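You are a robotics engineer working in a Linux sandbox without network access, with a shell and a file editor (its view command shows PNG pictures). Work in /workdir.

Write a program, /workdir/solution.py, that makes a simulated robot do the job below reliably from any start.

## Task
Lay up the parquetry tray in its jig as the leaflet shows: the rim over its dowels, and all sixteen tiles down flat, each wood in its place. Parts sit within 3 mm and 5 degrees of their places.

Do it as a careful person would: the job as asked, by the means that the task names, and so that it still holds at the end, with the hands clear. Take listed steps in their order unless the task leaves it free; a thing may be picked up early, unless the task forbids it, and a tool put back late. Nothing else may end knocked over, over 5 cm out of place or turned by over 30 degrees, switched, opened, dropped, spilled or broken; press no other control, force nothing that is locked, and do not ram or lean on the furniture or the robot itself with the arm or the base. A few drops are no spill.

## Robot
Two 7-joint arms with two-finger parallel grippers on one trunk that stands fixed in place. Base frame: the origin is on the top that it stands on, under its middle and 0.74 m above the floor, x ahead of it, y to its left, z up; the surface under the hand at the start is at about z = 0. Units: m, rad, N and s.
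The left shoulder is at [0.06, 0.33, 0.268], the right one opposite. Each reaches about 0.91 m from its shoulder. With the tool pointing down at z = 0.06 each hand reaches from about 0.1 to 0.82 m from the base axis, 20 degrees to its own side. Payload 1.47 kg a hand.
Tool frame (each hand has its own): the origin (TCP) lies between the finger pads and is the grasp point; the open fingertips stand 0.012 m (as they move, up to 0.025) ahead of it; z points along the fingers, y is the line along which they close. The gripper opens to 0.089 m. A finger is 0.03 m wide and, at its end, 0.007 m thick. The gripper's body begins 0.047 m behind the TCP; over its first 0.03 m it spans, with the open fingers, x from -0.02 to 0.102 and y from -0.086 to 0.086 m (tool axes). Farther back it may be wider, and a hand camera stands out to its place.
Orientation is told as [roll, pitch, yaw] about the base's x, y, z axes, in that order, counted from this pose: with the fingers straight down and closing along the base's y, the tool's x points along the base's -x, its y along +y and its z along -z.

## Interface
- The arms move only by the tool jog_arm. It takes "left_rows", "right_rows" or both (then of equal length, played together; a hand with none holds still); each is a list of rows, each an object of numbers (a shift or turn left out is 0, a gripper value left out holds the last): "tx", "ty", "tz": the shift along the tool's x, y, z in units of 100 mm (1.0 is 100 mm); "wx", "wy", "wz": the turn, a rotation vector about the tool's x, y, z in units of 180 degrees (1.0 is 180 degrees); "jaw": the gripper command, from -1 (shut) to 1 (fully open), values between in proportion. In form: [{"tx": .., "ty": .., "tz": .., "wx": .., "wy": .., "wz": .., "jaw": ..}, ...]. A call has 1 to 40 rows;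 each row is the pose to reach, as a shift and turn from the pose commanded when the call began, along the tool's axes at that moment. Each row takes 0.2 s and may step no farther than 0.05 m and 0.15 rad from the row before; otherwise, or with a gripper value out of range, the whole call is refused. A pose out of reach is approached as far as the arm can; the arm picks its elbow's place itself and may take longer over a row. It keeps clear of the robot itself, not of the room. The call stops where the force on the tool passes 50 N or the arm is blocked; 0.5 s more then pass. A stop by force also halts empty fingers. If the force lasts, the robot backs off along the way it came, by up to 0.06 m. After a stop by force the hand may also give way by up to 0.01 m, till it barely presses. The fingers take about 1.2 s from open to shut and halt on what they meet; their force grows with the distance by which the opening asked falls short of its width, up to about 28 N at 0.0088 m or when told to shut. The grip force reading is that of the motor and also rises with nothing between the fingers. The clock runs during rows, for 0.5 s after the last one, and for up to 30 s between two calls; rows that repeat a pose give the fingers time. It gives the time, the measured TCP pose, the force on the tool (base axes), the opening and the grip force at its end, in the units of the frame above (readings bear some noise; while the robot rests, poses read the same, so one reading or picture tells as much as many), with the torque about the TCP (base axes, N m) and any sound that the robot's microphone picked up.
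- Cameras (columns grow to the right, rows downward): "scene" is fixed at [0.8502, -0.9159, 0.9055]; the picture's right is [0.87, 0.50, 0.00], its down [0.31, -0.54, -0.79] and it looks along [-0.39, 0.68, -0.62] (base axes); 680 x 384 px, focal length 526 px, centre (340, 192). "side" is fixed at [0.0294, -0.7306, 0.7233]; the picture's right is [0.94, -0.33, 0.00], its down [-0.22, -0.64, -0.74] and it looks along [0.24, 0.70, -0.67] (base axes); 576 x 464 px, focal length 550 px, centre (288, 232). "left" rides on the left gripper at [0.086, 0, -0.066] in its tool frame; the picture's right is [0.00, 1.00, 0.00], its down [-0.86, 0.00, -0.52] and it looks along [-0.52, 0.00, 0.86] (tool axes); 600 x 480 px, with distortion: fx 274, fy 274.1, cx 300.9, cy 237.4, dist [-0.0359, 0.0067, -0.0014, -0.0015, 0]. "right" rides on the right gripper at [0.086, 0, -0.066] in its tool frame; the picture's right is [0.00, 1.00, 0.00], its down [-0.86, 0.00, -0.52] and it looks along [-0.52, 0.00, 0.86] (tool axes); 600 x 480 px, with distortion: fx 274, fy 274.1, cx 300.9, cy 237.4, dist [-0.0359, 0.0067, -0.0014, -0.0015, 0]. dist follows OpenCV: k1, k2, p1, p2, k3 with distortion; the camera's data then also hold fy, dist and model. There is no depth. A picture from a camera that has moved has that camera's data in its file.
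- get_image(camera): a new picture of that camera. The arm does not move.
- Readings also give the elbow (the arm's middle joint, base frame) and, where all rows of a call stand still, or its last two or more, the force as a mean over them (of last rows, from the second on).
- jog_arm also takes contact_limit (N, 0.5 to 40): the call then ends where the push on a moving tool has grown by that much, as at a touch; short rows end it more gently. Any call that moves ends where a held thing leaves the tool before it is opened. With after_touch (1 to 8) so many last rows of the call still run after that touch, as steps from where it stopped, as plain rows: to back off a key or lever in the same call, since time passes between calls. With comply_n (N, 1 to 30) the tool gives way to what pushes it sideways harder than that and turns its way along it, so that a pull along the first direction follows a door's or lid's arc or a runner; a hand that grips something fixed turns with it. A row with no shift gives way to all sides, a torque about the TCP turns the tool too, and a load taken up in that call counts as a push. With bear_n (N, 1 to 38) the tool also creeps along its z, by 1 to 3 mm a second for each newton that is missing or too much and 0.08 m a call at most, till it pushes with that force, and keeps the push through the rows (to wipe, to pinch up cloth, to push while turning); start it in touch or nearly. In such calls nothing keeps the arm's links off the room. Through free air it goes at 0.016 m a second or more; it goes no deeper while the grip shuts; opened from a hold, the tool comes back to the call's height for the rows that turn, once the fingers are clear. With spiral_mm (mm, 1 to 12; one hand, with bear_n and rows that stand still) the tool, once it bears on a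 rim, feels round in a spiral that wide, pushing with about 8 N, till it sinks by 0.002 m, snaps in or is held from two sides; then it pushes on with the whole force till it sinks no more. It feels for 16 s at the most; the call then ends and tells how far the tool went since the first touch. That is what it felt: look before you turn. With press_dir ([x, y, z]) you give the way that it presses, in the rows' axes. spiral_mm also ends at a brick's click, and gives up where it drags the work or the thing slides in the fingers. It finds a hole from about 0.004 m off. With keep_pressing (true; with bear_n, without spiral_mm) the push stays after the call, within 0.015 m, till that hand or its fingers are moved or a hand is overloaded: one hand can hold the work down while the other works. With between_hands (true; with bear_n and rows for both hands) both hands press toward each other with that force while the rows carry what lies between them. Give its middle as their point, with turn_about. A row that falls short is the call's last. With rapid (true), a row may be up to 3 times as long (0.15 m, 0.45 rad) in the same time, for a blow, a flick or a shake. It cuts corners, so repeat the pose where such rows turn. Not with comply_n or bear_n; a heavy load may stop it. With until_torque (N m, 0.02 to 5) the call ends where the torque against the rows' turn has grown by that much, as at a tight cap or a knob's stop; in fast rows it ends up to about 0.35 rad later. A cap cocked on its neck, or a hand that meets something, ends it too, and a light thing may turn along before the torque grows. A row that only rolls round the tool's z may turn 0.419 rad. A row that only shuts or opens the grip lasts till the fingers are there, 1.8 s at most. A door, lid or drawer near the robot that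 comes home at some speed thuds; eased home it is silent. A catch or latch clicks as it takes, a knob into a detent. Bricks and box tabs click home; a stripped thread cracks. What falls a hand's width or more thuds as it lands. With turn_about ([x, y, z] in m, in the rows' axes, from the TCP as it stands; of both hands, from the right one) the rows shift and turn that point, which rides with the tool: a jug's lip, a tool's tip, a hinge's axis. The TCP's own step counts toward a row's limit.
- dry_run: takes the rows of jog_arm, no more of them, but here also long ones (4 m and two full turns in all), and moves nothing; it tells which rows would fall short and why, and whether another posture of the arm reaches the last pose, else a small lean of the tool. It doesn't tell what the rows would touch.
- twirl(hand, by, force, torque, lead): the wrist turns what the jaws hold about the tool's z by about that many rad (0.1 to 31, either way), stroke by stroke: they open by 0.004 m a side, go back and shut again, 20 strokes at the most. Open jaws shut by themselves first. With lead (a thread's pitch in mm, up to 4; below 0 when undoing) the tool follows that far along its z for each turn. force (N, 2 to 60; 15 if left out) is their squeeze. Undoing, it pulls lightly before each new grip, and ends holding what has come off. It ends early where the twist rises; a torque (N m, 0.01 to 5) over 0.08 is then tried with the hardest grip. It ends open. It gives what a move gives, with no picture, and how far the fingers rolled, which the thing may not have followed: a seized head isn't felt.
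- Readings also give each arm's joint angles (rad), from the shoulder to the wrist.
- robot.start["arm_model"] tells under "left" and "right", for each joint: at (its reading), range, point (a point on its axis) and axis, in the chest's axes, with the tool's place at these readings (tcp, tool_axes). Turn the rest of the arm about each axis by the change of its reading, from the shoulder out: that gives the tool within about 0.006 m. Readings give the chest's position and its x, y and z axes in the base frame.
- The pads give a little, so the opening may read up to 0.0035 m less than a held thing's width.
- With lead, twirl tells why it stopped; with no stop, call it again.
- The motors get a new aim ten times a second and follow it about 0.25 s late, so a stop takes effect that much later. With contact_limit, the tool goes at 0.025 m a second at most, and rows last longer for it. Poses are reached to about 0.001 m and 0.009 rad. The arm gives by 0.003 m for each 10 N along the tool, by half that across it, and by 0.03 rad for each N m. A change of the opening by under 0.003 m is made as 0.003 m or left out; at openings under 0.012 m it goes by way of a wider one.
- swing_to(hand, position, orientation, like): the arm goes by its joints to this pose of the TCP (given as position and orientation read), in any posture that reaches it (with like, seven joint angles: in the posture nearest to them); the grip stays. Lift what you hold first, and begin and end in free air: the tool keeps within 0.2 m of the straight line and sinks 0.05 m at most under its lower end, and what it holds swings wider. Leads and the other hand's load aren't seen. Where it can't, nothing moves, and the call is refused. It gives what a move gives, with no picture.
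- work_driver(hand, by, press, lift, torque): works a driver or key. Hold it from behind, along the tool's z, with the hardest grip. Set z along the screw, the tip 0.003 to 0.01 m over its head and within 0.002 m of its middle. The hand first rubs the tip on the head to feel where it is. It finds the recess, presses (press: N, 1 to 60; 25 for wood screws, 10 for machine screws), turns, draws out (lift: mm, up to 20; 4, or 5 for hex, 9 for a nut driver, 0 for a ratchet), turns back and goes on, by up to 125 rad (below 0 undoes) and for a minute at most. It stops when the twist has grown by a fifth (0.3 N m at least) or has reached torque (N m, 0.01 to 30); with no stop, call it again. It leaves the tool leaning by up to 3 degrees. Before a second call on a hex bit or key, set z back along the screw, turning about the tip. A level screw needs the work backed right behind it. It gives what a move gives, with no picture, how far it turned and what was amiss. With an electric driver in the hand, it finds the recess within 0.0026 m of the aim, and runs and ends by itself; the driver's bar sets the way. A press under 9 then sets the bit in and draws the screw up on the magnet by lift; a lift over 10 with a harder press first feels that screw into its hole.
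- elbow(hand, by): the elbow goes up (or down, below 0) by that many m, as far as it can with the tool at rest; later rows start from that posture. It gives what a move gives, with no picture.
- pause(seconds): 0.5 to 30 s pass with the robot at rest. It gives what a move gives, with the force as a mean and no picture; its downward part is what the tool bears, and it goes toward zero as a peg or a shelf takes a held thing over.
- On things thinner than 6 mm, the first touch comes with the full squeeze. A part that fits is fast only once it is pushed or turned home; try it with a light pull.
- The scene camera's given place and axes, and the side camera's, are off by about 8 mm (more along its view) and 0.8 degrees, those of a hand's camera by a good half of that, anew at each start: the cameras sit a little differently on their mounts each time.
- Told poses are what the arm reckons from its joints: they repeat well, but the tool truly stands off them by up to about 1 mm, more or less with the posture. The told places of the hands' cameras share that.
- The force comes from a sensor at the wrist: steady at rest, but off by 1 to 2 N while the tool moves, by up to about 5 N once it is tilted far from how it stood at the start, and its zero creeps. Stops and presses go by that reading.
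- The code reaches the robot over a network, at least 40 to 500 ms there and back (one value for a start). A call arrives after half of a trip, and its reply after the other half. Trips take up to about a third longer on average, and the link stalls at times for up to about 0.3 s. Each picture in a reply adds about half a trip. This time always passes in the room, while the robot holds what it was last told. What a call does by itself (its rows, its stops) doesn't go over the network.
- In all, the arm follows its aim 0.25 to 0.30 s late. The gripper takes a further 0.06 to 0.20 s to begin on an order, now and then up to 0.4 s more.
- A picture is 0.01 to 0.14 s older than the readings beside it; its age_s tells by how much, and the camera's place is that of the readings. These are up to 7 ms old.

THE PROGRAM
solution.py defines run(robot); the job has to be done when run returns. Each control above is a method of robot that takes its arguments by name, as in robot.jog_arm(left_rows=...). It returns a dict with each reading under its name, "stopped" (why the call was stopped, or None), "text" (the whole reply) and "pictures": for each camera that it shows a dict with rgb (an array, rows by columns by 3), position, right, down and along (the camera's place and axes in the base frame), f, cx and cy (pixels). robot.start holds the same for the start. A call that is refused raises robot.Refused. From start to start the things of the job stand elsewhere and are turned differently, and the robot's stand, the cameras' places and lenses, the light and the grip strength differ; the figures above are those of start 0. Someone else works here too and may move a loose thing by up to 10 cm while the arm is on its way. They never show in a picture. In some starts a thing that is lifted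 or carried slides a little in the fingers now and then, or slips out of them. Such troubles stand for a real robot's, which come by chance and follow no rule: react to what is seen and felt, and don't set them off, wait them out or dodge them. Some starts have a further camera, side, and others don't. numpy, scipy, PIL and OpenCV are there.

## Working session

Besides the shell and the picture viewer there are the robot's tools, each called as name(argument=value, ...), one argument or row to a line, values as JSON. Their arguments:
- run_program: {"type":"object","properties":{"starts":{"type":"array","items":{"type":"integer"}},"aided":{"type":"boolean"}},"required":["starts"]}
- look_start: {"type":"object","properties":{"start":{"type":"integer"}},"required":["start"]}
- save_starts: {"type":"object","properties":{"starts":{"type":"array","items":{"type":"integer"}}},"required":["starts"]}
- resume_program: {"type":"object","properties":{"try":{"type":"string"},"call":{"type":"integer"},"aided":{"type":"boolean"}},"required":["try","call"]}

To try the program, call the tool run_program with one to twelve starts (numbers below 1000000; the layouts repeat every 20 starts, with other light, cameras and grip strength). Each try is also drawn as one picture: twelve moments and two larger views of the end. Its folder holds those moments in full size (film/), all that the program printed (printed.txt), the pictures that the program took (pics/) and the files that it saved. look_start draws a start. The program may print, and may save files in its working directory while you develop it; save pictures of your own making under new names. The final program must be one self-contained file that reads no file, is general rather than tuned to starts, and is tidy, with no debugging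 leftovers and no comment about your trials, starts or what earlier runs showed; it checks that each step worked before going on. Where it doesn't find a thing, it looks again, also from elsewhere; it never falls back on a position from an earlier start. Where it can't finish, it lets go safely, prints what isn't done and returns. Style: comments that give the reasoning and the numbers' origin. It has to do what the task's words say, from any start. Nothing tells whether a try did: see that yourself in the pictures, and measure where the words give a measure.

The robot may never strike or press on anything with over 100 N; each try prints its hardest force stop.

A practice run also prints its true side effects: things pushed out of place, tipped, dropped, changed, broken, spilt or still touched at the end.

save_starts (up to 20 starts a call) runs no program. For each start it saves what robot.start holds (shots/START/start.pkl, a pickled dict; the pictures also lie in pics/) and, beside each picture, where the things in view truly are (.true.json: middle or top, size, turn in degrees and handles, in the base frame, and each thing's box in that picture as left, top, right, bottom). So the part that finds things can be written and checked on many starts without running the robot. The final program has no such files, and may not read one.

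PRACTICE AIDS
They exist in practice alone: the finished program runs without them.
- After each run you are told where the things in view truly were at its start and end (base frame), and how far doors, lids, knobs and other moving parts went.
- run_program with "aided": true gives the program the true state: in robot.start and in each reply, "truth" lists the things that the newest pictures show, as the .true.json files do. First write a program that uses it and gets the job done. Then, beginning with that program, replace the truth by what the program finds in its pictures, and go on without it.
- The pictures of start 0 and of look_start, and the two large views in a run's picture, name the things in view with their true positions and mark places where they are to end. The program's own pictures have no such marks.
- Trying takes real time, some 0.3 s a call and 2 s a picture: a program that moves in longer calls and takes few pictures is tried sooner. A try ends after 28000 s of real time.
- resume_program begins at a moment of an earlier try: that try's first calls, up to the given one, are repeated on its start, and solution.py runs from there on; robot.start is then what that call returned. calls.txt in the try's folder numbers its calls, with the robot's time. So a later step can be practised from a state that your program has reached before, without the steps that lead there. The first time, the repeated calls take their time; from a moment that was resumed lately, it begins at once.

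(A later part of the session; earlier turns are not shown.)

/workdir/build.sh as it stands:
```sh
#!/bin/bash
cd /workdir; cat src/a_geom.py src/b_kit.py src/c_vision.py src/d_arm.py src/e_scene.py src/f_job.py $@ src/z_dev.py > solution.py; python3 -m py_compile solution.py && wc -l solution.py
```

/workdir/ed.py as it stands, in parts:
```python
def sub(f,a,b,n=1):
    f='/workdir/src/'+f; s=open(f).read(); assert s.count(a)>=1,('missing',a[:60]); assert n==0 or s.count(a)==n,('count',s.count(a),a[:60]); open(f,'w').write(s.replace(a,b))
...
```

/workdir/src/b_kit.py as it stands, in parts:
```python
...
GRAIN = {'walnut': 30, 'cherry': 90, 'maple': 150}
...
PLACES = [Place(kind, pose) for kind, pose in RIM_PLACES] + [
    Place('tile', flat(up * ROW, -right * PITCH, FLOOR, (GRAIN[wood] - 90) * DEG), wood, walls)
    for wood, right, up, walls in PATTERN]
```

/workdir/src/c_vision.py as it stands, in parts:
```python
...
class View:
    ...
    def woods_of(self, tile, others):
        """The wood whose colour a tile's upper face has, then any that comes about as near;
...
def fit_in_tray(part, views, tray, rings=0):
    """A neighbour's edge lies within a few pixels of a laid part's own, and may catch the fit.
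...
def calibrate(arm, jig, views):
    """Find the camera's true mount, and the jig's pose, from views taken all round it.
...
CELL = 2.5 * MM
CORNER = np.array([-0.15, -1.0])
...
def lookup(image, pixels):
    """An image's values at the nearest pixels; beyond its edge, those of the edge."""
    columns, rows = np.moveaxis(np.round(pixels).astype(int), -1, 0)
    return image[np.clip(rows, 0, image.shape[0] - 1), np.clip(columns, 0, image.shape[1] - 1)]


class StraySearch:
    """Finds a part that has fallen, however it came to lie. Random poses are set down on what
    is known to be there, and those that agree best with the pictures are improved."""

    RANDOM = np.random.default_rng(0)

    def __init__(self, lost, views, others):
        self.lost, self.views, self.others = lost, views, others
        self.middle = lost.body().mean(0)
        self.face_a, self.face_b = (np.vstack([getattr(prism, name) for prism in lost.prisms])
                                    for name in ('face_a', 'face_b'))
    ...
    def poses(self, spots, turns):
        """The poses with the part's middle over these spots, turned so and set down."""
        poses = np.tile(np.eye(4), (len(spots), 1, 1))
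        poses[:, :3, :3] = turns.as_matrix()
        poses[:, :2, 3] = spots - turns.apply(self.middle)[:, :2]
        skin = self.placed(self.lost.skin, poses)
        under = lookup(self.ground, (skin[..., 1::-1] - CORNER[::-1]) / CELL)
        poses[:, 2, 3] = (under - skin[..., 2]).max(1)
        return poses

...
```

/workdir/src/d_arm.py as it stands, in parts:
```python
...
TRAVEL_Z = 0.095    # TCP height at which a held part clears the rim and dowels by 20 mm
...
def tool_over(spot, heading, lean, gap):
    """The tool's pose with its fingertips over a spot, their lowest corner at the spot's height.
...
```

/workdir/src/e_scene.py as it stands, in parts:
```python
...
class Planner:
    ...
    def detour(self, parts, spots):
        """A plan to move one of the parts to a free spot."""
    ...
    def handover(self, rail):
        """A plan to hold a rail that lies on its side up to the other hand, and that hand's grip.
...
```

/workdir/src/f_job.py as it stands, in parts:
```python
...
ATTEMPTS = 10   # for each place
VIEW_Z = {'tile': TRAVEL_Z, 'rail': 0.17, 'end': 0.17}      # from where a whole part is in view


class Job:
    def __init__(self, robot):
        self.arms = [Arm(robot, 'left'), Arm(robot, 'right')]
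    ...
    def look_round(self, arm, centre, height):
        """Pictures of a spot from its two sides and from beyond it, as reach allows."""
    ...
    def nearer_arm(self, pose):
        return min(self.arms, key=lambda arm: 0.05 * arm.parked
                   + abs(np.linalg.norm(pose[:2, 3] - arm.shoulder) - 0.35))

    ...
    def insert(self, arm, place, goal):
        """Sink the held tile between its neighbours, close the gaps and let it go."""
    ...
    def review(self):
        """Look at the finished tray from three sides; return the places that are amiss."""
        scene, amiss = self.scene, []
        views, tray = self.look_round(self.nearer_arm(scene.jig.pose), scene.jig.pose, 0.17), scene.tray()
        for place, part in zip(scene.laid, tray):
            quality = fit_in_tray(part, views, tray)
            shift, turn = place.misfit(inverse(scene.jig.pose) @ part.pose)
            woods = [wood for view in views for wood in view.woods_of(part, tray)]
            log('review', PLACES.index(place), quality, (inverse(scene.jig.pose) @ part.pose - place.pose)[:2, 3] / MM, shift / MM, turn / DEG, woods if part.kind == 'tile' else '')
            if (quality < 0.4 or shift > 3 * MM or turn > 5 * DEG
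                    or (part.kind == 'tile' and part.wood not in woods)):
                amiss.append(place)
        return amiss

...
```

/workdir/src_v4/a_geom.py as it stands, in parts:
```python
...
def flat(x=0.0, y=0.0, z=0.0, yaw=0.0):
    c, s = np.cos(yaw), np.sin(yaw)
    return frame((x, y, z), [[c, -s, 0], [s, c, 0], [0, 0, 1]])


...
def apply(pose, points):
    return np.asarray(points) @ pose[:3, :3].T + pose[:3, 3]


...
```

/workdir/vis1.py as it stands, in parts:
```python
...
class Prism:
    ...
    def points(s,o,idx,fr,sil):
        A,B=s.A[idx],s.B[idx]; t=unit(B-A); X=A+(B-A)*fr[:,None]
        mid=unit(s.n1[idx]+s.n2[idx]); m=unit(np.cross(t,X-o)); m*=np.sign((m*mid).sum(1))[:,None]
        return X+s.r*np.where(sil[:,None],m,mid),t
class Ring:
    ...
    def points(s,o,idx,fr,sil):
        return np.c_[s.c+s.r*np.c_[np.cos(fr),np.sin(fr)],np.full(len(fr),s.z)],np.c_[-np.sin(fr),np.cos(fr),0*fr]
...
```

```bash
cd /workdir && cp -r src src_v5 && cat ed.py && awk 'length>100 && $0 !~ /log\(/ {print FILENAME": "FNR": "$0}' src/[a-f]_*.py; cat src/x_drop.py; cat sm.py
```

```text
def sub(f,a,b,n=1):
    f='/workdir/src/'+f; s=open(f).read(); assert s.count(a)>=1,('missing',a[:60]); assert n==0 or s.count(a)==n,('count',s.count(a),a[:60]); open(f,'w').write(s.replace(a,b))
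def between(f,a,b,new):
    f='/workdir/src/'+f; s=open(f).read(); assert s.count(a)==1,('count',s.count(a),a[:60]); i=s.index(a); j=s.index(b,i+len(a)) if b else len(s); open(f,'w').write(s[:i]+new+s[j:])
src/e_scene.py: 72:                 part.wood = next((wood for wood in view.woods_of(part, others) if wood in GRAIN), None)
src/e_scene.py: 110:                 if lookup(room, (apply(pose, points)[:, 1::-1] - CORNER[::-1]) / CELL).min() > 0.022:
src/e_scene.py: 230:         return effort + 0.5 * arm.parked + (part is not self.favourite) if effort < limit else np.inf
src/e_scene.py: 331:             (3 * lean + out / 0.01, tool_over(apply(flat(*spot, heading), (out, 0, 0)), heading, lean, 0))
src/f_job.py: 60:         for twist, out, aside, share in ((-100, 0, 0.04, 1), (0, 0.03, 0, 0.72), (100, 0, -0.04, 1)):
src/f_job.py: 62:             for farther, beside in itertools.product(np.arange(-8, 9) * 0.03, np.arange(-3, 4) * 0.04):
src/f_job.py: 99:             quality = calibrate(arm, scene.jig, self.look_round(arm, scene.jig.pose, 0.17) + views[arm])
src/f_job.py: 115:         for centre in [lost.pose] + [scene.jig.pose @ flat(0, y) for y in (0, .28, -.28, .52, -.52)]:
src/f_job.py: 268:         plan = spots and (self.plan.handover(parts[0]) if fallen else self.plan.detour(parts, spots))
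src/f_job.py: 457:         views, tray = self.look_round(self.nearer_arm(scene.jig.pose), scene.jig.pose, 0.17), scene.tray()

# ---- dev: injected drops
_DROP = dict(rng=np.random.default_rng(int(__import__('time').time() * 1000) % 2**31), armed=False, done=set())
_follow = Arm.follow; _carry = Job.carry
def _carry2(self, arm, goal):
    k = len(self.scene.laid)
    _DROP['armed'] = k not in _DROP['done'] and _DROP['rng'].random() < (DROP_RIM if k < 4 else DROP_TILE)
    _DROP['done'].add(k)
    try: return _carry(self, arm, goal)
    finally: _DROP['armed'] = False
def _follow2(self, poses, gap=None):
    if not (_DROP['armed'] and self.held and len(poses) > 3): return _follow(self, poses, gap)
    rng = _DROP['rng']; poses = poses[:40]
    k = int(np.clip(len(poses) - rng.integers(0, 6), 2, len(poses)))
    poses = (poses + [poses[-1]] * 2)[:k + 2]
    rows = self.rows(poses)
    for row in rows[self.name + '_rows'][k - 1:]: row['jaw'] = float(2 * (self.held.width + 0.008) / FULL_GAP - 1)
    self.read(self.call('jog_arm', **rows)); self.aim, self.readings, self.parked, self.held = self.pose, 1, False, None
    raise Trouble('INJECTED DROP')
Job.carry, Arm.follow = _carry2, _follow2
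DROP_RIM, DROP_TILE = 0.7, 0.5
# sm.py RUN : one summary line per start
import sys,glob,re
for d in sorted(glob.glob(f'/workdir/runs/{sys.argv[1]}_start*'),key=lambda d:int(d.split('start')[-1])):
    L=open(d+'/log.txt').read().split('\n'); s=d.split('start')[-1]
    R=[re.search(r'review (\d+) ([\d.]+) \[.*\] ([\d.]+) ([\d.]+)',l) for l in L]; R=[tuple(map(float,m.groups())) for m in R if m]
    ev=[]; k=-1; last=None
    for l in L:
        m=re.match(r' *(\d+) +([\d.]+) (.*)',l)
        if not m:
            if 'Error' in l: ev.append(l[:90])
            continue
        t=m[3]; end=m[1]+'/'+m[2]
        if t.startswith('=='):
            if t!=last: k+=1
            last=t
        if t.startswith('TROUBLE'): ev.append(f'{k}@{m[1]}:'+re.sub(r'stopped in row \d+ ','',t[8:])[:38])
        elif t.startswith(('drag','SLID','spiral','REFUSED')): ev.append(f'{k}:'+t.split()[0])
    w=max(R,key=lambda r:r[2]) if R else None
    print(s,end,'places',k+1,('worst %.1f(#%d) turn %.1f q %.2f'%(w[2],w[0],max(r[3] for r in R),min(r[1] for r in R))) if R else 'NO REVIEW',ev)
```

```bash
cd /workdir && cat > /tmp/e.py <<'EOF'
import sys; sys.path.insert(0,'/workdir')
from ed import *
sub('e_scene.py',"""                part.wood = next((wood for wood in view.woods_of(part, others) if wood in GRAIN), None)
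""","""                woods = view.woods_of(part, others)
                part.wood = next((wood for wood in woods if wood in GRAIN), None)
""")
sub('e_scene.py',"""                if lookup(room, (apply(pose, points)[:, 1::-1] - CORNER[::-1]) / CELL).min() > 0.022:
""","""                if on_plan(room, apply(pose, points)).min() > 0.022:
""")
sub('c_vision.py',"""        under = lookup(self.ground, (skin[..., 1::-1] - CORNER[::-1]) / CELL)
        poses[:, 2, 3] = (under - skin[..., 2]).max(1)
""","""        poses[:, 2, 3] = (on_plan(self.ground, skin) - skin[..., 2]).max(1)
""")
sub('c_vision.py',"""

class StraySearch:""","""

def on_plan(plan, points):
    \"\"\"A plan's values under these points.\"\"\"
    return lookup(plan, (points[..., 1::-1] - CORNER[::-1]) / CELL)


class StraySearch:""")
sub('e_scene.py',"""        return effort + 0.5 * arm.parked + (part is not self.favourite) if effort < limit else np.inf
""","""        if effort >= limit:
            return np.inf
        return effort + 0.5 * arm.parked + (part is not self.favourite)
""")
sub('e_scene.py',"""            (3 * lean + out / 0.01, tool_over(apply(flat(*spot, heading), (out, 0, 0)), heading, lean, 0))
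""","""            (3 * lean + out / 0.01,
             tool_over(apply(flat(*spot, heading), (out, 0, 0)), heading, lean, 0))
""")
sub('f_job.py',"""        for twist, out, aside, share in ((-100, 0, 0.04, 1), (0, 0.03, 0, 0.72), (100, 0, -0.04, 1)):
            options = []
            for farther, beside in itertools.product(np.arange(-8, 9) * 0.03, np.arange(-3, 4) * 0.04):
""","""        for twist, out, aside, share in VIEWS_ROUND:
            options = []
            for farther, beside in itertools.product(np.arange(-8, 9) * 0.03,
                                                     np.arange(-3, 4) * 0.04):
""")
sub('f_job.py',"""VIEW_Z = {'tile': TRAVEL_Z, 'rail': 0.17, 'end': 0.17}      # from where a whole part is in view
""","""VIEW_Z = {'tile': TRAVEL_Z, 'rail': 0.17, 'end': 0.17}      # from where a whole part is in view
# The camera stands out beside the hand and looks back under it, so twisting the hand takes it
# round a spot: (twist in degrees, step outward, step aside, share of the height).
VIEWS_ROUND = (-100, 0, 0.04, 1), (0, 0.03, 0, 0.72), (100, 0, -0.04, 1)
""")
sub('f_job.py',"""            quality = calibrate(arm, scene.jig, self.look_round(arm, scene.jig.pose, 0.17) + views[arm])
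""","""            near = self.look_round(arm, scene.jig.pose, 0.17)
            quality = calibrate(arm, scene.jig, near + views[arm])
""")
sub('f_job.py',"""        for centre in [lost.pose] + [scene.jig.pose @ flat(0, y) for y in (0, .28, -.28, .52, -.52)]:
""","""        table = [scene.jig.pose @ flat(0, y) for y in (0, 0.28, -0.28, 0.52, -0.52)]
        for centre in [lost.pose] + table:
""")
sub('f_job.py',"""        plan = spots and (self.plan.handover(parts[0]) if fallen else self.plan.detour(parts, spots))
""","""        plan = spots and (self.plan.handover(parts[0]) if fallen
                          else self.plan.detour(parts, spots))
""")
sub('f_job.py',"""        scene, amiss = self.scene, []
        views, tray = self.look_round(self.nearer_arm(scene.jig.pose), scene.jig.pose, 0.17), scene.tray()
        for place, part in zip(scene.laid, tray):
            quality = fit_in_tray(part, views, tray)
""","""        scene, amiss = self.scene, []
        views = self.look_round(self.nearer_arm(scene.jig.pose), scene.jig.pose, 0.17)
        tray = scene.tray()
        for place, part in zip(scene.laid, tray):
            # The last tile lies where the others leave it room, so only its wood is checked.
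            quality = 1 if place is PLACES[-1] else fit_in_tray(part, views, tray)
""")
EOF
python3 /tmp/e.py && ./build.sh && awk 'length>100 && $0 !~ /log\(/ {print FILENAME": "FNR": "$0}' src/[a-f]_*.py; cat t24.py | head -30
```

```text
2070 solution.py
# replay every hunt of a run with the present StraySearch
from off import *
import re,multiprocessing as mp
def one(a):
    r,s,pics,wood,kind,c,res=a
    V=[getview(r,s,n) for n in pics]; sc=V[-1][0]; views=[v for _,v in V]
    h=sc.sn['handled']; lost=Part(kind,h[1] if h else flat(*c),wood)
    homes=[sc.jig.pose@pose for place in PLACES[len(sc.laid):][:1] for pose in (place.pose,place.entry)]
    p=StraySearch(lost,views,sc.things()).find(flat(*c),homes,())
    new=p and (p.pose[:3,3]/MM).round(0)
    same=(res is None and p is None) or (res is not None and p is not None and np.linalg.norm(res-new)<5) 
    return same,(r,s,pics,wood,kind,res,new)
J=[]
for r in sys.argv[1:]:
  for d in sorted(glob.glob(f'runs/{r}_start*')):
    s=d.split('start')[-1]; P=[]
    for l in open(d+'/log.txt'):
        m=re.search(r'PIC (\d+)',l)
        if m: P.append(int(m[1]))
        m=re.search(r'hunt (\w+) (\w+) \[(.*?)\] (None|\(array\(\[(.*?)\])',l)
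        if m: J.append((r,s,P[-3:],m[1],m[2],np.array(m[3].split(),float)*MM,None if m[4]=='None' else np.array(m[5].split(','),float).round(0)))
print(len(J))
with mp.Pool(os.cpu_count()) as pool:
    for same,x in pool.imap(one,J):
        if not same: print(*x)
```

run_program(
  starts=[300,301,302,303,305,307,309,312,313,315,316,202],
)

```text
start 300: the program ran to its end; ended at 993 s after 587 calls; force stops 0; side effects: none; picture: runs/022_start300/film.png
truly, at the start (base frame, m): rim rail middle [0.475, 0.18, 0.013], turned -82.0 degrees; rim end middle [0.337, -0.381, 0.013], turned -88.0 degrees; rim rail middle [0.486, -0.01, 0.013], turned -90.0 degrees; rim end middle [0.384, 0.588, 0.013], turned 61.0 degrees; maple tile middle [0.465, 0.342, 0.007], turned -121.0 degrees; maple tile middle [0.386, -0.142, 0.007], turned -61.0 degrees; maple tile middle [0.386, 0.434, 0.007], turned -120.0 degrees; maple tile middle [0.125, -0.135, 0.007], turned -45.0 degrees; maple tile middle [0.307, 0.342, 0.007], turned -120.0 degrees; maple tile middle [0.386, -0.234, 0.007], turned -57.0 degrees; walnut tile middle [0.149, 0.252, 0.007], turned -104.0 degrees; walnut tile middle [0.465, 0.434, 0.007], turned -119.0 degrees; walnut tile middle [0.202, 0.429, 0.007], turned -139.0 degrees; walnut tile middle [0.31, -0.262, 0.007], turned -93.0 degrees; walnut tile middle [0.557, -0.205, 0.007], turned -62.0 degrees; walnut tile middle [0.386, 0.342, 0.007], turned -119.0 degrees
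truly, at the end (base frame, m): rim rail middle [0.406, 0.101, 0.032], turned 90.0 degrees; rim end middle [0.31, -0.02, 0.032], turned -90.0 degrees; rim rail middle [0.214, 0.1, 0.032], turned -90.0 degrees; rim end middle [0.31, 0.221, 0.032], turned 90.0 degrees; maple tile middle [0.332, 0.114, 0.026], turned 60.0 degrees; maple tile middle [0.245, 0.163, 0.026], turned -120.0 degrees; maple tile middle [0.245, 0.113, 0.026], turned -120.0 degrees; maple tile middle [0.288, 0.038, 0.026], turned 60.0 degrees; maple tile middle [0.375, 0.038, 0.026], turned 60.0 degrees; maple tile middle [0.288, 0.188, 0.026], turned 60.0 degrees; walnut tile middle [0.332, 0.038, 0.026], turned -60.0 degrees; walnut tile middle [0.288, 0.114, 0.026], turned 120.0 degrees; walnut tile middle [0.245, 0.038, 0.026], turned 120.0 degrees; walnut tile middle [0.375, 0.163, 0.026], turned 120.0 degrees; walnut tile middle [0.331, 0.188, 0.026], turned -60.0 degrees; walnut tile middle [0.375, 0.114, 0.026], turned 120.0 degrees

start 301: the program ran to its end; ended at 1092 s after 659 calls; force stops 0; side effects: none; picture: runs/022_start301/film.png
truly, at the start (base frame, m): rim rail middle [0.482, 0.094, 0.013], turned -77.0 degrees; rim end middle [0.272, -0.492, 0.013], turned -97.0 degrees; rim rail middle [0.483, -0.094, 0.013], turned -80.0 degrees; rim end middle [0.293, 0.459, 0.013], turned 92.0 degrees; maple tile middle [0.465, 0.242, 0.007], turned -121.0 degrees; maple tile middle [0.383, -0.23, 0.007], turned -69.0 degrees; maple tile middle [0.386, 0.334, 0.007], turned -120.0 degrees; maple tile middle [0.217, -0.226, 0.007], turned -83.0 degrees; maple tile middle [0.307, 0.242, 0.007], turned -120.0 degrees; maple tile middle [0.386, -0.334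, 0.007], turned -57.0 degrees; walnut tile middle [0.145, 0.236, 0.007], turned -139.0 degrees; walnut tile middle [0.549, 0.262, 0.007], turned -119.0 degrees; walnut tile middle [0.214, 0.337, 0.007], turned -115.0 degrees; walnut tile middle [0.307, -0.334, 0.007], turned -62.0 degrees; walnut tile middle [0.544, -0.342, 0.007], turned -42.0 degrees; walnut tile middle [0.387, 0.242, 0.007], turned -114.0 degrees
truly, at the end (base frame, m): rim rail middle [0.406, 0.0, 0.032], turned 90.0 degrees; rim end middle [0.31, -0.12, 0.032], turned -90.0 degrees; rim rail middle [0.215, 0.0, 0.032], turned -90.0 degrees; rim end middle [0.31, 0.12, 0.032], turned 90.0 degrees; maple tile middle [0.332, 0.014, 0.026], turned 60.0 degrees; maple tile middle [0.245, 0.063, 0.026], turned -120.0 degrees; maple tile middle [0.375, -0.062, 0.026], turned 60.0 degrees; maple tile middle [0.288, -0.062, 0.026], turned -120.0 degrees; maple tile middle [0.245, 0.013, 0.026], turned -120.0 degrees; maple tile middle [0.289, 0.088, 0.026], turned 60.0 degrees; walnut tile middle [0.332, -0.063, 0.026], turned 120.0 degrees; walnut tile middle [0.288, 0.014, 0.026], turned 120.0 degrees; walnut tile middle [0.245, -0.062, 0.026], turned 120.0 degrees; walnut tile middle [0.375, 0.063, 0.026], turned -60.0 degrees; walnut tile middle [0.332, 0.088, 0.026], turned 120.0 degrees; walnut tile middle [0.375, 0.013, 0.026], turned -60.0 degrees

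start 302: the program ran to its end; ended at 992 s after 616 calls; force stops 0; side effects: none; picture: runs/022_start302/film.png
truly, at the start (base frame, m): rim rail middle [0.467, 0.094, 0.013], turned -87.0 degrees; rim end middle [0.33, -0.502, 0.013], turned -115.0 degrees; rim rail middle [0.49, -0.098, 0.013], turned -92.0 degrees; rim end middle [0.272, 0.475, 0.013], turned 105.0 degrees; maple tile middle [0.465, 0.242, 0.007], turned -121.0 degrees; maple tile middle [0.384, -0.237, 0.007], turned -79.0 degrees; maple tile middle [0.386, 0.334, 0.007], turned -120.0 degrees; maple tile middle [0.137, -0.142, 0.007], turned -56.0 degrees; maple tile middle [0.307, 0.242, 0.007], turned -120.0 degrees; maple tile middle [0.386, -0.334, 0.007], turned -57.0 degrees; walnut tile middle [0.11, 0.205, 0.007], turned -105.0 degrees; walnut tile middle [0.504, 0.338, 0.007], turned -118.0 degrees; walnut tile middle [0.209, 0.299, 0.007], turned -109.0 degrees; walnut tile middle [0.307, -0.334, 0.007], turned -62.0 degrees; walnut tile middle [0.55, -0.324, 0.007], turned -86.0 degrees; walnut tile middle [0.386, 0.242, 0.007], turned -119.0 degrees
truly, at the end (base frame, m): rim rail middle [0.405, 0.0, 0.032], turned 90.0 degrees; rim end middle [0.31, -0.12, 0.032], turned -90.0 degrees; rim rail middle [0.214, 0.0, 0.032], turned -90.0 degrees; rim end middle [0.309, 0.12, 0.032], turned 90.0 degrees; maple tile middle [0.375, -0.062, 0.026], turned -119.0 degrees; maple tile middle [0.245, 0.062, 0.026], turned -120.0 degrees; maple tile middle [0.245, 0.013, 0.026], turned -120.0 degrees; maple tile middle [0.331, 0.013, 0.026], turned -120.0 degrees; maple tile middle [0.288, -0.062, 0.026], turned -120.0 degrees; maple tile middle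 [0.288, 0.088, 0.026], turned 60.0 degrees; walnut tile middle [0.245, -0.062, 0.026], turned -60.0 degrees; walnut tile middle [0.288, 0.013, 0.026], turned 120.0 degrees; walnut tile middle [0.332, -0.062, 0.026], turned 121.0 degrees; walnut tile middle [0.374, 0.063, 0.026], turned -60.0 degrees; walnut tile middle [0.331, 0.088, 0.026], turned -60.0 degrees; walnut tile middle [0.374, 0.014, 0.026], turned 120.0 degrees

start 303: the program ran to its end; ended at 853 s after 527 calls; force stops 0; side effects: none; picture: runs/022_start303/film.png
truly, at the start (base frame, m): rim rail middle [0.491, -0.015, 0.013], turned -85.0 degrees; rim end middle [0.31, -0.594, 0.013], turned -99.0 degrees; rim rail middle [0.486, -0.21, 0.013], turned -90.0 degrees; rim end middle [0.347, 0.401, 0.013], turned 109.0 degrees; maple tile middle [0.48, 0.137, 0.007], turned -99.0 degrees; maple tile middle [0.386, -0.342, 0.007], turned -61.0 degrees; maple tile middle [0.386, 0.234, 0.007], turned -120.0 degrees; maple tile middle [0.163, -0.327, 0.007], turned -87.0 degrees; maple tile middle [0.313, 0.127, 0.007], turned -109.0 degrees; maple tile middle [0.385, -0.439, 0.007], turned -62.0 degrees; walnut tile middle [0.121, 0.124, 0.007], turned -94.0 degrees; walnut tile middle [0.508, 0.246, 0.007], turned -117.0 degrees; walnut tile middle [0.16, 0.247, 0.007], turned -106.0 degrees; walnut tile middle [0.312, -0.464, 0.007], turned -73.0 degrees; walnut tile middle [0.54, -0.41, 0.007], turned -80.0 degrees; walnut tile middle [0.386, 0.142, 0.007], turned -119.0 degrees
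truly, at the end (base frame, m): rim rail middle [0.214, -0.099, 0.032], turned -90.0 degrees; rim end middle [0.31, 0.02, 0.032], turned 90.0 degrees; rim rail middle [0.405, -0.1, 0.032], turned 90.0 degrees; rim end middle [0.31, -0.22, 0.032], turned -90.0 degrees; maple tile middle [0.288, -0.012, 0.026], turned -120.0 degrees; maple tile middle [0.375, -0.162, 0.026], turned 60.0 degrees; maple tile middle [0.245, -0.037, 0.026], turned 60.0 degrees; maple tile middle [0.288, -0.162, 0.026], turned 60.0 degrees; maple tile middle [0.245, -0.087, 0.026], turned -120.0 degrees; maple tile middle [0.331, -0.086, 0.026], turned 60.0 degrees; walnut tile middle [0.245, -0.162, 0.026], turned 120.0 degrees; walnut tile middle [0.331, -0.012, 0.026], turned 120.0 degrees; walnut tile middle [0.331, -0.162, 0.026], turned -60.0 degrees; walnut tile middle [0.374, -0.086, 0.026], turned -60.0 degrees; walnut tile middle [0.288, -0.086, 0.026], turned -60.0 degrees; walnut tile middle [0.374, -0.037, 0.026], turned -60.0 degrees

start 305: the program ran to its end; ended at 857 s after 514 calls; force stops 0; side effects: none; picture: runs/022_start305/film.png
truly, at the start (base frame, m): rim rail middle [0.484, -0.001, 0.013], turned -96.0 degrees; rim end middle [0.321, -0.573, 0.013], turned -107.0 degrees; rim rail middle [0.479, -0.198, 0.013], turned -76.0 degrees; rim end middle [0.338, 0.358, 0.013], turned 93.0 degrees; maple tile middle [0.465, 0.142, 0.007], turned -121.0 degrees; maple tile middle [0.386, -0.342, 0.007], turned -61.0 degrees; maple tile middle [0.386, 0.234, 0.007], turned -120.0 degrees; maple tile middle [0.179, -0.336, 0.007], turned -47.0 degrees; maple tile middle [0.312, 0.117, 0.007], turned -106.0 degrees; maple tile middle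 [0.386, -0.434, 0.007], turned -57.0 degrees; walnut tile middle [0.137, 0.083, 0.007], turned -126.0 degrees; walnut tile middle [0.465, 0.234, 0.007], turned -119.0 degrees; walnut tile middle [0.16, 0.246, 0.007], turned -116.0 degrees; walnut tile middle [0.307, -0.434, 0.007], turned -62.0 degrees; walnut tile middle [0.576, -0.383, 0.007], turned -44.0 degrees; walnut tile middle [0.386, 0.142, 0.007], turned -119.0 degrees
truly, at the end (base frame, m): rim rail middle [0.406, -0.1, 0.032], turned 90.0 degrees; rim end middle [0.31, 0.021, 0.032], turned 90.0 degrees; rim rail middle [0.214, -0.099, 0.032], turned -90.0 degrees; rim end middle [0.31, -0.22, 0.032], turned -90.0 degrees; maple tile middle [0.245, -0.037, 0.026], turned 60.0 degrees; maple tile middle [0.375, -0.162, 0.026], turned 60.0 degrees; maple tile middle [0.245, -0.087, 0.026], turned -120.0 degrees; maple tile middle [0.288, -0.162, 0.026], turned 60.0 degrees; maple tile middle [0.288, -0.012, 0.026], turned -120.0 degrees; maple tile middle [0.332, -0.086, 0.026], turned 60.0 degrees; walnut tile middle [0.289, -0.086, 0.026], turned 120.0 degrees; walnut tile middle [0.331, -0.012, 0.026], turned 120.0 degrees; walnut tile middle [0.332, -0.162, 0.026], turned -60.0 degrees; walnut tile middle [0.245, -0.162, 0.026], turned 120.0 degrees; walnut tile middle [0.375, -0.086, 0.026], turned -60.0 degrees; walnut tile middle [0.375, -0.037, 0.026], turned -60.0 degrees

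start 307: the program ran to its end; ended at 960 s after 524 calls; force stops 0; side effects: none; picture: runs/022_start307/film.png
truly, at the start (base frame, m): rim rail middle [0.465, 0.08, 0.013], turned -93.0 degrees; rim end middle [0.381, -0.459, 0.013], turned -90.0 degrees; rim rail middle [0.486, -0.11, 0.013], turned -90.0 degrees; rim end middle [0.335, 0.466, 0.013], turned 84.0 degrees; maple tile middle [0.465, 0.242, 0.007], turned -121.0 degrees; maple tile middle [0.386, -0.242, 0.007], turned -61.0 degrees; maple tile middle [0.379, 0.339, 0.007], turned -102.0 degrees; maple tile middle [0.124, -0.215, 0.007], turned -54.0 degrees; maple tile middle [0.307, 0.242, 0.007], turned -120.0 degrees; maple tile middle [0.386, -0.334, 0.007], turned -57.0 degrees; walnut tile middle [0.158, 0.219, 0.007], turned -126.0 degrees; walnut tile middle [0.551, 0.266, 0.007], turned -112.0 degrees; walnut tile middle [0.2, 0.336, 0.007], turned -113.0 degrees; walnut tile middle [0.307, -0.334, 0.007], turned -62.0 degrees; walnut tile middle [0.46, -0.35, 0.007], turned -95.0 degrees; walnut tile middle [0.386, 0.242, 0.007], turned -119.0 degrees
truly, at the end (base frame, m): rim rail middle [0.405, 0.001, 0.032], turned 90.0 degrees; rim end middle [0.31, -0.12, 0.032], turned -90.0 degrees; rim rail middle [0.214, 0.0, 0.032], turned -90.0 degrees; rim end middle [0.31, 0.121, 0.032], turned 90.0 degrees; maple tile middle [0.332, 0.014, 0.026], turned -120.0 degrees; maple tile middle [0.245, 0.063, 0.026], turned -120.0 degrees; maple tile middle [0.375, -0.061, 0.026], turned -119.0 degrees; maple tile middle [0.288, -0.062, 0.026], turned -120.0 degrees; maple tile middle [0.245, 0.013, 0.026], turned -120.0 degrees; maple tile middle [0.288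, 0.088, 0.026], turned 60.0 degrees; walnut tile middle [0.332, -0.061, 0.026], turned -59.0 degrees; walnut tile middle [0.288, 0.014, 0.026], turned 120.0 degrees; walnut tile middle [0.245, -0.062, 0.026], turned 120.0 degrees; walnut tile middle [0.374, 0.063, 0.026], turned -60.0 degrees; walnut tile middle [0.331, 0.088, 0.026], turned -60.0 degrees; walnut tile middle [0.375, 0.014, 0.026], turned -60.0 degrees

start 309: the program ran to its end; ended at 785 s after 505 calls; force stops 0; side effects: none; picture: runs/022_start309/film.png
truly, at the start (base frame, m): rim rail middle [0.459, 0.107, 0.013], turned -90.0 degrees; rim end middle [0.22, -0.493, 0.013], turned -83.0 degrees; rim rail middle [0.529, -0.117, 0.013], turned -92.0 degrees; rim end middle [0.422, 0.475, 0.013], turned 94.0 degrees; maple tile middle [0.465, 0.242, 0.007], turned -121.0 degrees; maple tile middle [0.386, -0.242, 0.007], turned -61.0 degrees; maple tile middle [0.386, 0.334, 0.007], turned -120.0 degrees; maple tile middle [0.179, -0.249, 0.007], turned -25.0 degrees; maple tile middle [0.316, 0.216, 0.007], turned -102.0 degrees; maple tile middle [0.387, -0.346, 0.007], turned -61.0 degrees; walnut tile middle [0.118, 0.131, 0.007], turned -121.0 degrees; walnut tile middle [0.511, 0.358, 0.007], turned -100.0 degrees; walnut tile middle [0.165, 0.278, 0.007], turned -104.0 degrees; walnut tile middle [0.307, -0.334, 0.007], turned -62.0 degrees; walnut tile middle [0.466, -0.365, 0.007], turned -77.0 degrees; walnut tile middle [0.386, 0.242, 0.007], turned -119.0 degrees
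truly, at the end (base frame, m): rim rail middle [0.214, 0.001, 0.032], turned -90.0 degrees; rim end middle [0.31, -0.12, 0.032], turned -90.0 degrees; rim rail middle [0.406, 0.001, 0.032], turned 90.0 degrees; rim end middle [0.31, 0.121, 0.032], turned 90.0 degrees; maple tile middle [0.245, 0.013, 0.026], turned -120.0 degrees; maple tile middle [0.245, 0.063, 0.026], turned -120.0 degrees; maple tile middle [0.332, 0.014, 0.026], turned -120.0 degrees; maple tile middle [0.288, -0.062, 0.026], turned 60.0 degrees; maple tile middle [0.375, -0.062, 0.026], turned -120.0 degrees; maple tile middle [0.289, 0.088, 0.026], turned 60.0 degrees; walnut tile middle [0.245, -0.062, 0.026], turned 120.0 degrees; walnut tile middle [0.288, 0.014, 0.026], turned 120.0 degrees; walnut tile middle [0.332, -0.062, 0.026], turned -60.0 degrees; walnut tile middle [0.374, 0.063, 0.026], turned -60.0 degrees; walnut tile middle [0.331, 0.088, 0.026], turned -60.0 degrees; walnut tile middle [0.375, 0.014, 0.026], turned -60.0 degrees

start 312: the program ran to its end; ended at 775 s after 496 calls; force stops 0; side effects: none; picture: runs/022_start312/film.png
truly, at the start (base frame, m): rim rail middle [0.484, 0.204, 0.013], turned -94.0 degrees; rim end middle [0.299, -0.406, 0.013], turned -65.0 degrees; rim rail middle [0.505, -0.01, 0.013], turned -92.0 degrees; rim end middle [0.248, 0.577, 0.013], turned 70.0 degrees; maple tile middle [0.465, 0.342, 0.007], turned -121.0 degrees; maple tile middle [0.386, -0.142, 0.007], turned -61.0 degrees; maple tile middle [0.386, 0.434, 0.007], turned -120.0 degrees; maple tile middle [0.17, -0.126, 0.007], turned -71.0 degrees; maple tile middle [0.307, 0.342, 0.007], turned -120.0 degrees; maple tile middle [0.386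, -0.234, 0.007], turned -57.0 degrees; walnut tile middle [0.224, 0.313, 0.007], turned -100.0 degrees; walnut tile middle [0.554, 0.408, 0.007], turned -98.0 degrees; walnut tile middle [0.195, 0.422, 0.007], turned -125.0 degrees; walnut tile middle [0.307, -0.234, 0.007], turned -62.0 degrees; walnut tile middle [0.5, -0.251, 0.007], turned -39.0 degrees; walnut tile middle [0.386, 0.342, 0.007], turned -119.0 degrees
truly, at the end (base frame, m): rim rail middle [0.405, 0.1, 0.032], turned 90.0 degrees; rim end middle [0.31, -0.02, 0.032], turned -90.0 degrees; rim rail middle [0.214, 0.1, 0.032], turned -90.0 degrees; rim end middle [0.31, 0.22, 0.032], turned 90.0 degrees; maple tile middle [0.332, 0.114, 0.026], turned -120.0 degrees; maple tile middle [0.245, 0.163, 0.026], turned -120.0 degrees; maple tile middle [0.375, 0.038, 0.026], turned 60.0 degrees; maple tile middle [0.245, 0.113, 0.026], turned -120.0 degrees; maple tile middle [0.288, 0.038, 0.026], turned -120.0 degrees; maple tile middle [0.288, 0.188, 0.026], turned 60.0 degrees; walnut tile middle [0.332, 0.038, 0.026], turned 120.0 degrees; walnut tile middle [0.288, 0.114, 0.026], turned 120.0 degrees; walnut tile middle [0.245, 0.038, 0.026], turned 120.0 degrees; walnut tile middle [0.374, 0.163, 0.026], turned 120.0 degrees; walnut tile middle [0.331, 0.188, 0.026], turned 120.0 degrees; walnut tile middle [0.375, 0.114, 0.026], turned 120.0 degrees

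start 313: the program ran to its end; ended at 934 s after 610 calls; force stops 0; side effects: none; picture: runs/022_start313/film.png
truly, at the start (base frame, m): rim rail middle [0.492, 0.101, 0.013], turned -84.0 degrees; rim end middle [0.25, -0.488, 0.013], turned -74.0 degrees; rim rail middle [0.479, -0.089, 0.013], turned -82.0 degrees; rim end middle [0.279, 0.485, 0.013], turned 96.0 degrees; maple tile middle [0.465, 0.242, 0.007], turned -121.0 degrees; maple tile middle [0.38, -0.231, 0.007], turned -76.0 degrees; maple tile middle [0.386, 0.334, 0.007], turned -120.0 degrees; maple tile middle [0.18, -0.229, 0.007], turned -69.0 degrees; maple tile middle [0.307, 0.242, 0.007], turned -120.0 degrees; maple tile middle [0.386, -0.334, 0.007], turned -57.0 degrees; walnut tile middle [0.157, 0.232, 0.007], turned -140.0 degrees; walnut tile middle [0.486, 0.345, 0.007], turned -93.0 degrees; walnut tile middle [0.219, 0.336, 0.007], turned -131.0 degrees; walnut tile middle [0.307, -0.334, 0.007], turned -62.0 degrees; walnut tile middle [0.47, -0.374, 0.007], turned -56.0 degrees; walnut tile middle [0.386, 0.242, 0.007], turned -119.0 degrees
truly, at the end (base frame, m): rim rail middle [0.405, 0.0, 0.032], turned 90.0 degrees; rim end middle [0.309, -0.12, 0.032], turned -90.0 degrees; rim rail middle [0.214, 0.0, 0.032], turned -90.0 degrees; rim end middle [0.31, 0.12, 0.032], turned 90.0 degrees; maple tile middle [0.331, 0.014, 0.026], turned -120.0 degrees; maple tile middle [0.245, 0.063, 0.026], turned -120.0 degrees; maple tile middle [0.374, -0.062, 0.026], turned 60.0 degrees; maple tile middle [0.288, -0.061, 0.026], turned -120.0 degrees; maple tile middle [0.245, 0.013, 0.026], turned -120.0 degrees; maple tile middle [0.288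, 0.088, 0.026], turned 60.0 degrees; walnut tile middle [0.332, -0.062, 0.026], turned 120.0 degrees; walnut tile middle [0.288, 0.014, 0.026], turned 120.0 degrees; walnut tile middle [0.245, -0.062, 0.026], turned 120.0 degrees; walnut tile middle [0.374, 0.063, 0.026], turned -60.0 degrees; walnut tile middle [0.331, 0.088, 0.026], turned 120.0 degrees; walnut tile middle [0.374, 0.013, 0.026], turned -60.0 degrees

start 315: the program ran to its end; ended at 1010 s after 525 calls; force stops 0; side effects: none; picture: runs/022_start315/film.png
truly, at the start (base frame, m): rim rail middle [0.496, 0.079, 0.013], turned -94.0 degrees; rim end middle [0.392, -0.491, 0.013], turned -90.0 degrees; rim rail middle [0.475, -0.109, 0.013], turned -90.0 degrees; rim end middle [0.456, 0.485, 0.013], turned 67.0 degrees; maple tile middle [0.471, 0.227, 0.007], turned -137.0 degrees; maple tile middle [0.392, -0.214, 0.007], turned -74.0 degrees; maple tile middle [0.39, 0.333, 0.007], turned -104.0 degrees; maple tile middle [0.126, -0.209, 0.007], turned -87.0 degrees; maple tile middle [0.304, 0.218, 0.007], turned -113.0 degrees; maple tile middle [0.386, -0.334, 0.007], turned -57.0 degrees; walnut tile middle [0.142, 0.211, 0.007], turned -120.0 degrees; walnut tile middle [0.599, 0.301, 0.007], turned -101.0 degrees; walnut tile middle [0.183, 0.338, 0.007], turned -149.0 degrees; walnut tile middle [0.307, -0.334, 0.007], turned -62.0 degrees; walnut tile middle [0.511, -0.344, 0.007], turned -35.0 degrees; walnut tile middle [0.386, 0.242, 0.007], turned -119.0 degrees
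truly, at the end (base frame, m): rim rail middle [0.214, 0.001, 0.032], turned -90.0 degrees; rim end middle [0.31, 0.121, 0.032], turned 90.0 degrees; rim rail middle [0.406, 0.0, 0.032], turned 90.0 degrees; rim end middle [0.31, -0.12, 0.032], turned -90.0 degrees; maple tile middle [0.245, 0.063, 0.026], turned -120.0 degrees; maple tile middle [0.375, -0.062, 0.026], turned 61.0 degrees; maple tile middle [0.289, 0.088, 0.026], turned -120.0 degrees; maple tile middle [0.288, -0.062, 0.026], turned -120.0 degrees; maple tile middle [0.245, 0.013, 0.026], turned -120.0 degrees; maple tile middle [0.332, 0.014, 0.026], turned 60.0 degrees; walnut tile middle [0.245, -0.062, 0.026], turned -60.0 degrees; walnut tile middle [0.375, 0.063, 0.026], turned 120.0 degrees; walnut tile middle [0.332, -0.062, 0.026], turned 121.0 degrees; walnut tile middle [0.375, 0.014, 0.026], turned -60.0 degrees; walnut tile middle [0.288, 0.014, 0.026], turned 120.0 degrees; walnut tile middle [0.332, 0.088, 0.026], turned 120.0 degrees

start 316: the program ran to its end; ended at 830 s after 568 calls; force stops 0; side effects: none; picture: runs/022_start316/film.png
truly, at the start (base frame, m): rim rail middle [0.461, 0.083, 0.013], turned -84.0 degrees; rim end middle [0.263, -0.479, 0.013], turned -101.0 degrees; rim rail middle [0.482, -0.109, 0.013], turned -86.0 degrees; rim end middle [0.424, 0.466, 0.013], turned 98.0 degrees; maple tile middle [0.465, 0.242, 0.007], turned -121.0 degrees; maple tile middle [0.386, -0.242, 0.007], turned -61.0 degrees; maple tile middle [0.386, 0.334, 0.007], turned -120.0 degrees; maple tile middle [0.106, -0.188, 0.007], turned -53.0 degrees; maple tile middle [0.307, 0.242, 0.007], turned -120.0 degrees; maple tile middle [0.386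, -0.334, 0.007], turned -57.0 degrees; walnut tile middle [0.095, 0.161, 0.007], turned -118.0 degrees; walnut tile middle [0.529, 0.34, 0.007], turned -102.0 degrees; walnut tile middle [0.231, 0.253, 0.007], turned -111.0 degrees; walnut tile middle [0.307, -0.334, 0.007], turned -62.0 degrees; walnut tile middle [0.487, -0.334, 0.007], turned -97.0 degrees; walnut tile middle [0.386, 0.242, 0.007], turned -119.0 degrees
truly, at the end (base frame, m): rim rail middle [0.214, 0.0, 0.032], turned -90.0 degrees; rim end middle [0.31, -0.12, 0.032], turned -90.0 degrees; rim rail middle [0.405, 0.0, 0.032], turned 90.0 degrees; rim end middle [0.31, 0.12, 0.032], turned 90.0 degrees; maple tile middle [0.331, 0.014, 0.026], turned -120.0 degrees; maple tile middle [0.245, 0.063, 0.026], turned -120.0 degrees; maple tile middle [0.375, -0.062, 0.026], turned 60.0 degrees; maple tile middle [0.288, -0.062, 0.026], turned -120.0 degrees; maple tile middle [0.245, 0.013, 0.026], turned -120.0 degrees; maple tile middle [0.288, 0.088, 0.026], turned 60.0 degrees; walnut tile middle [0.331, -0.062, 0.026], turned 120.0 degrees; walnut tile middle [0.288, 0.014, 0.026], turned 120.0 degrees; walnut tile middle [0.245, -0.062, 0.026], turned -60.0 degrees; walnut tile middle [0.374, 0.063, 0.026], turned -60.0 degrees; walnut tile middle [0.331, 0.088, 0.026], turned -60.0 degrees; walnut tile middle [0.374, 0.013, 0.026], turned -60.0 degrees

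start 202: the program ran to its end; ended at 1042 s after 624 calls; force stops 0; side effects: none; picture: runs/022_start202/film.png
truly, at the start (base frame, m): rim rail middle [0.467, 0.094, 0.013], turned -87.0 degrees; rim end middle [0.33, -0.502, 0.013], turned -115.0 degrees; rim rail middle [0.49, -0.098, 0.013], turned -92.0 degrees; rim end middle [0.272, 0.475, 0.013], turned 105.0 degrees; maple tile middle [0.465, 0.242, 0.007], turned -121.0 degrees; maple tile middle [0.384, -0.237, 0.007], turned -79.0 degrees; maple tile middle [0.386, 0.334, 0.007], turned -120.0 degrees; maple tile middle [0.137, -0.142, 0.007], turned -56.0 degrees; maple tile middle [0.307, 0.242, 0.007], turned -120.0 degrees; maple tile middle [0.386, -0.334, 0.007], turned -57.0 degrees; walnut tile middle [0.11, 0.205, 0.007], turned -105.0 degrees; walnut tile middle [0.504, 0.338, 0.007], turned -118.0 degrees; walnut tile middle [0.209, 0.299, 0.007], turned -109.0 degrees; walnut tile middle [0.307, -0.334, 0.007], turned -62.0 degrees; walnut tile middle [0.55, -0.324, 0.007], turned -86.0 degrees; walnut tile middle [0.386, 0.242, 0.007], turned -119.0 degrees
truly, at the end (base frame, m): rim rail middle [0.406, 0.0, 0.032], turned 90.0 degrees; rim end middle [0.31, -0.12, 0.032], turned -90.0 degrees; rim rail middle [0.214, 0.001, 0.032], turned -90.0 degrees; rim end middle [0.31, 0.121, 0.032], turned 90.0 degrees; maple tile middle [0.332, 0.014, 0.026], turned -120.0 degrees; maple tile middle [0.245, 0.063, 0.026], turned -120.0 degrees; maple tile middle [0.375, -0.062, 0.026], turned 60.0 degrees; maple tile middle [0.288, -0.062, 0.026], turned -120.0 degrees; maple tile middle [0.245, 0.013, 0.026], turned -120.0 degrees; maple tile middle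 [0.288, 0.088, 0.026], turned 60.0 degrees; walnut tile middle [0.245, -0.062, 0.026], turned -60.0 degrees; walnut tile middle [0.289, 0.014, 0.026], turned 120.0 degrees; walnut tile middle [0.331, -0.062, 0.026], turned 121.0 degrees; walnut tile middle [0.375, 0.063, 0.026], turned -60.0 degrees; walnut tile middle [0.331, 0.088, 0.026], turned -60.0 degrees; walnut tile middle [0.375, 0.014, 0.026], turned -60.0 degrees
```

```bash
cd /workdir && python3 sm.py 022; cat runs/022_start*/printed.txt | head
```

```text
202 621/1027.4 places 20 worst 1.9(#13) turn 1.1 q 0.76 ['1:spiral', '2:SLID', '3:spiral', '10@226:it slipped out of the fingers', '13@310:it slipped out of the fingers', '18@487:the right arm fell short', '18@512:it slipped out of the fingers']
300 584/980.5 places 20 worst 2.4(#10) turn 1.2 q 0.80 ['1:spiral', '3:spiral', '5:SLID', '8:SLID', '9@208:it slipped out of the fingers', '19:drag', '19@491:it slipped out of the fingers']
301 654/1077.3 places 20 worst 2.2(#15) turn 1.1 q 0.85 ['1:spiral', '3:SLID', '3:spiral', '8:SLID', '11@247:it slipped out of the fingers', '11@286:it slipped out of the fingers', '11:drag', '13@378:it slipped out of the fingers', '14@412:it slipped out of the fingers', '17@532:it slipped out of the fingers']
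302 611/975.5 places 20 worst 1.7(#17) turn 0.9 q 0.74 ['2@76:it slipped out of the fingers', '2:spiral', '3:spiral', '8@205:the fingers did not close on it', '8:SLID', '8@225:it does not sit in the fingers as it s', '8@226:it slipped out of the fingers', '8@259:it slipped out of the fingers', '10:SLID', '15:SLID']
303 523/839.1 places 20 worst 2.0(#4) turn 1.2 q 0.84 ['3@102:the fingers did not close on it', '3:spiral', '18:drag']
305 510/842.9 places 20 worst 2.0(#15) turn 1.2 q 0.80 ['0:spiral', '1:spiral', '15:SLID', '18@385:it slipped out of the fingers', '18:SLID']
307 521/945.0 places 20 worst 1.9(#10) turn 1.3 q 0.88 ['2:spiral']
309 500/769.6 places 20 worst 2.5(#8) turn 1.4 q 0.80 ['2:spiral', '3:spiral']
312 491/759.4 places 20 worst 1.9(#10) turn 0.8 q 0.81 ['1:spiral', '2:spiral', '3:spiral', '3:spiral']
313 606/918.9 places 20 worst 2.1(#17) turn 1.6 q 0.82 ['2:SLID', '4@117:it slipped out of the fingers', '7:SLID', '11:SLID', '13:SLID', '14@329:it slipped out of the fingers', '17:SLID', '18@497:it slipped out of the fingers', '19@542:it slipped out of the fingers']
315 522/995.9 places 20 worst 1.6(#7) turn 1.6 q 0.84 ['0@51:the hand met something on its way down', '1:spiral', '3:spiral', '9:SLID', '15:SLID']
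316 565/817.9 places 20 worst 1.8(#10) turn 1.3 q 0.82 ['3:SLID', '3@111:it does not sit in the fingers as it s', '3:SLID', '13@311:it slipped out of the fingers']
```

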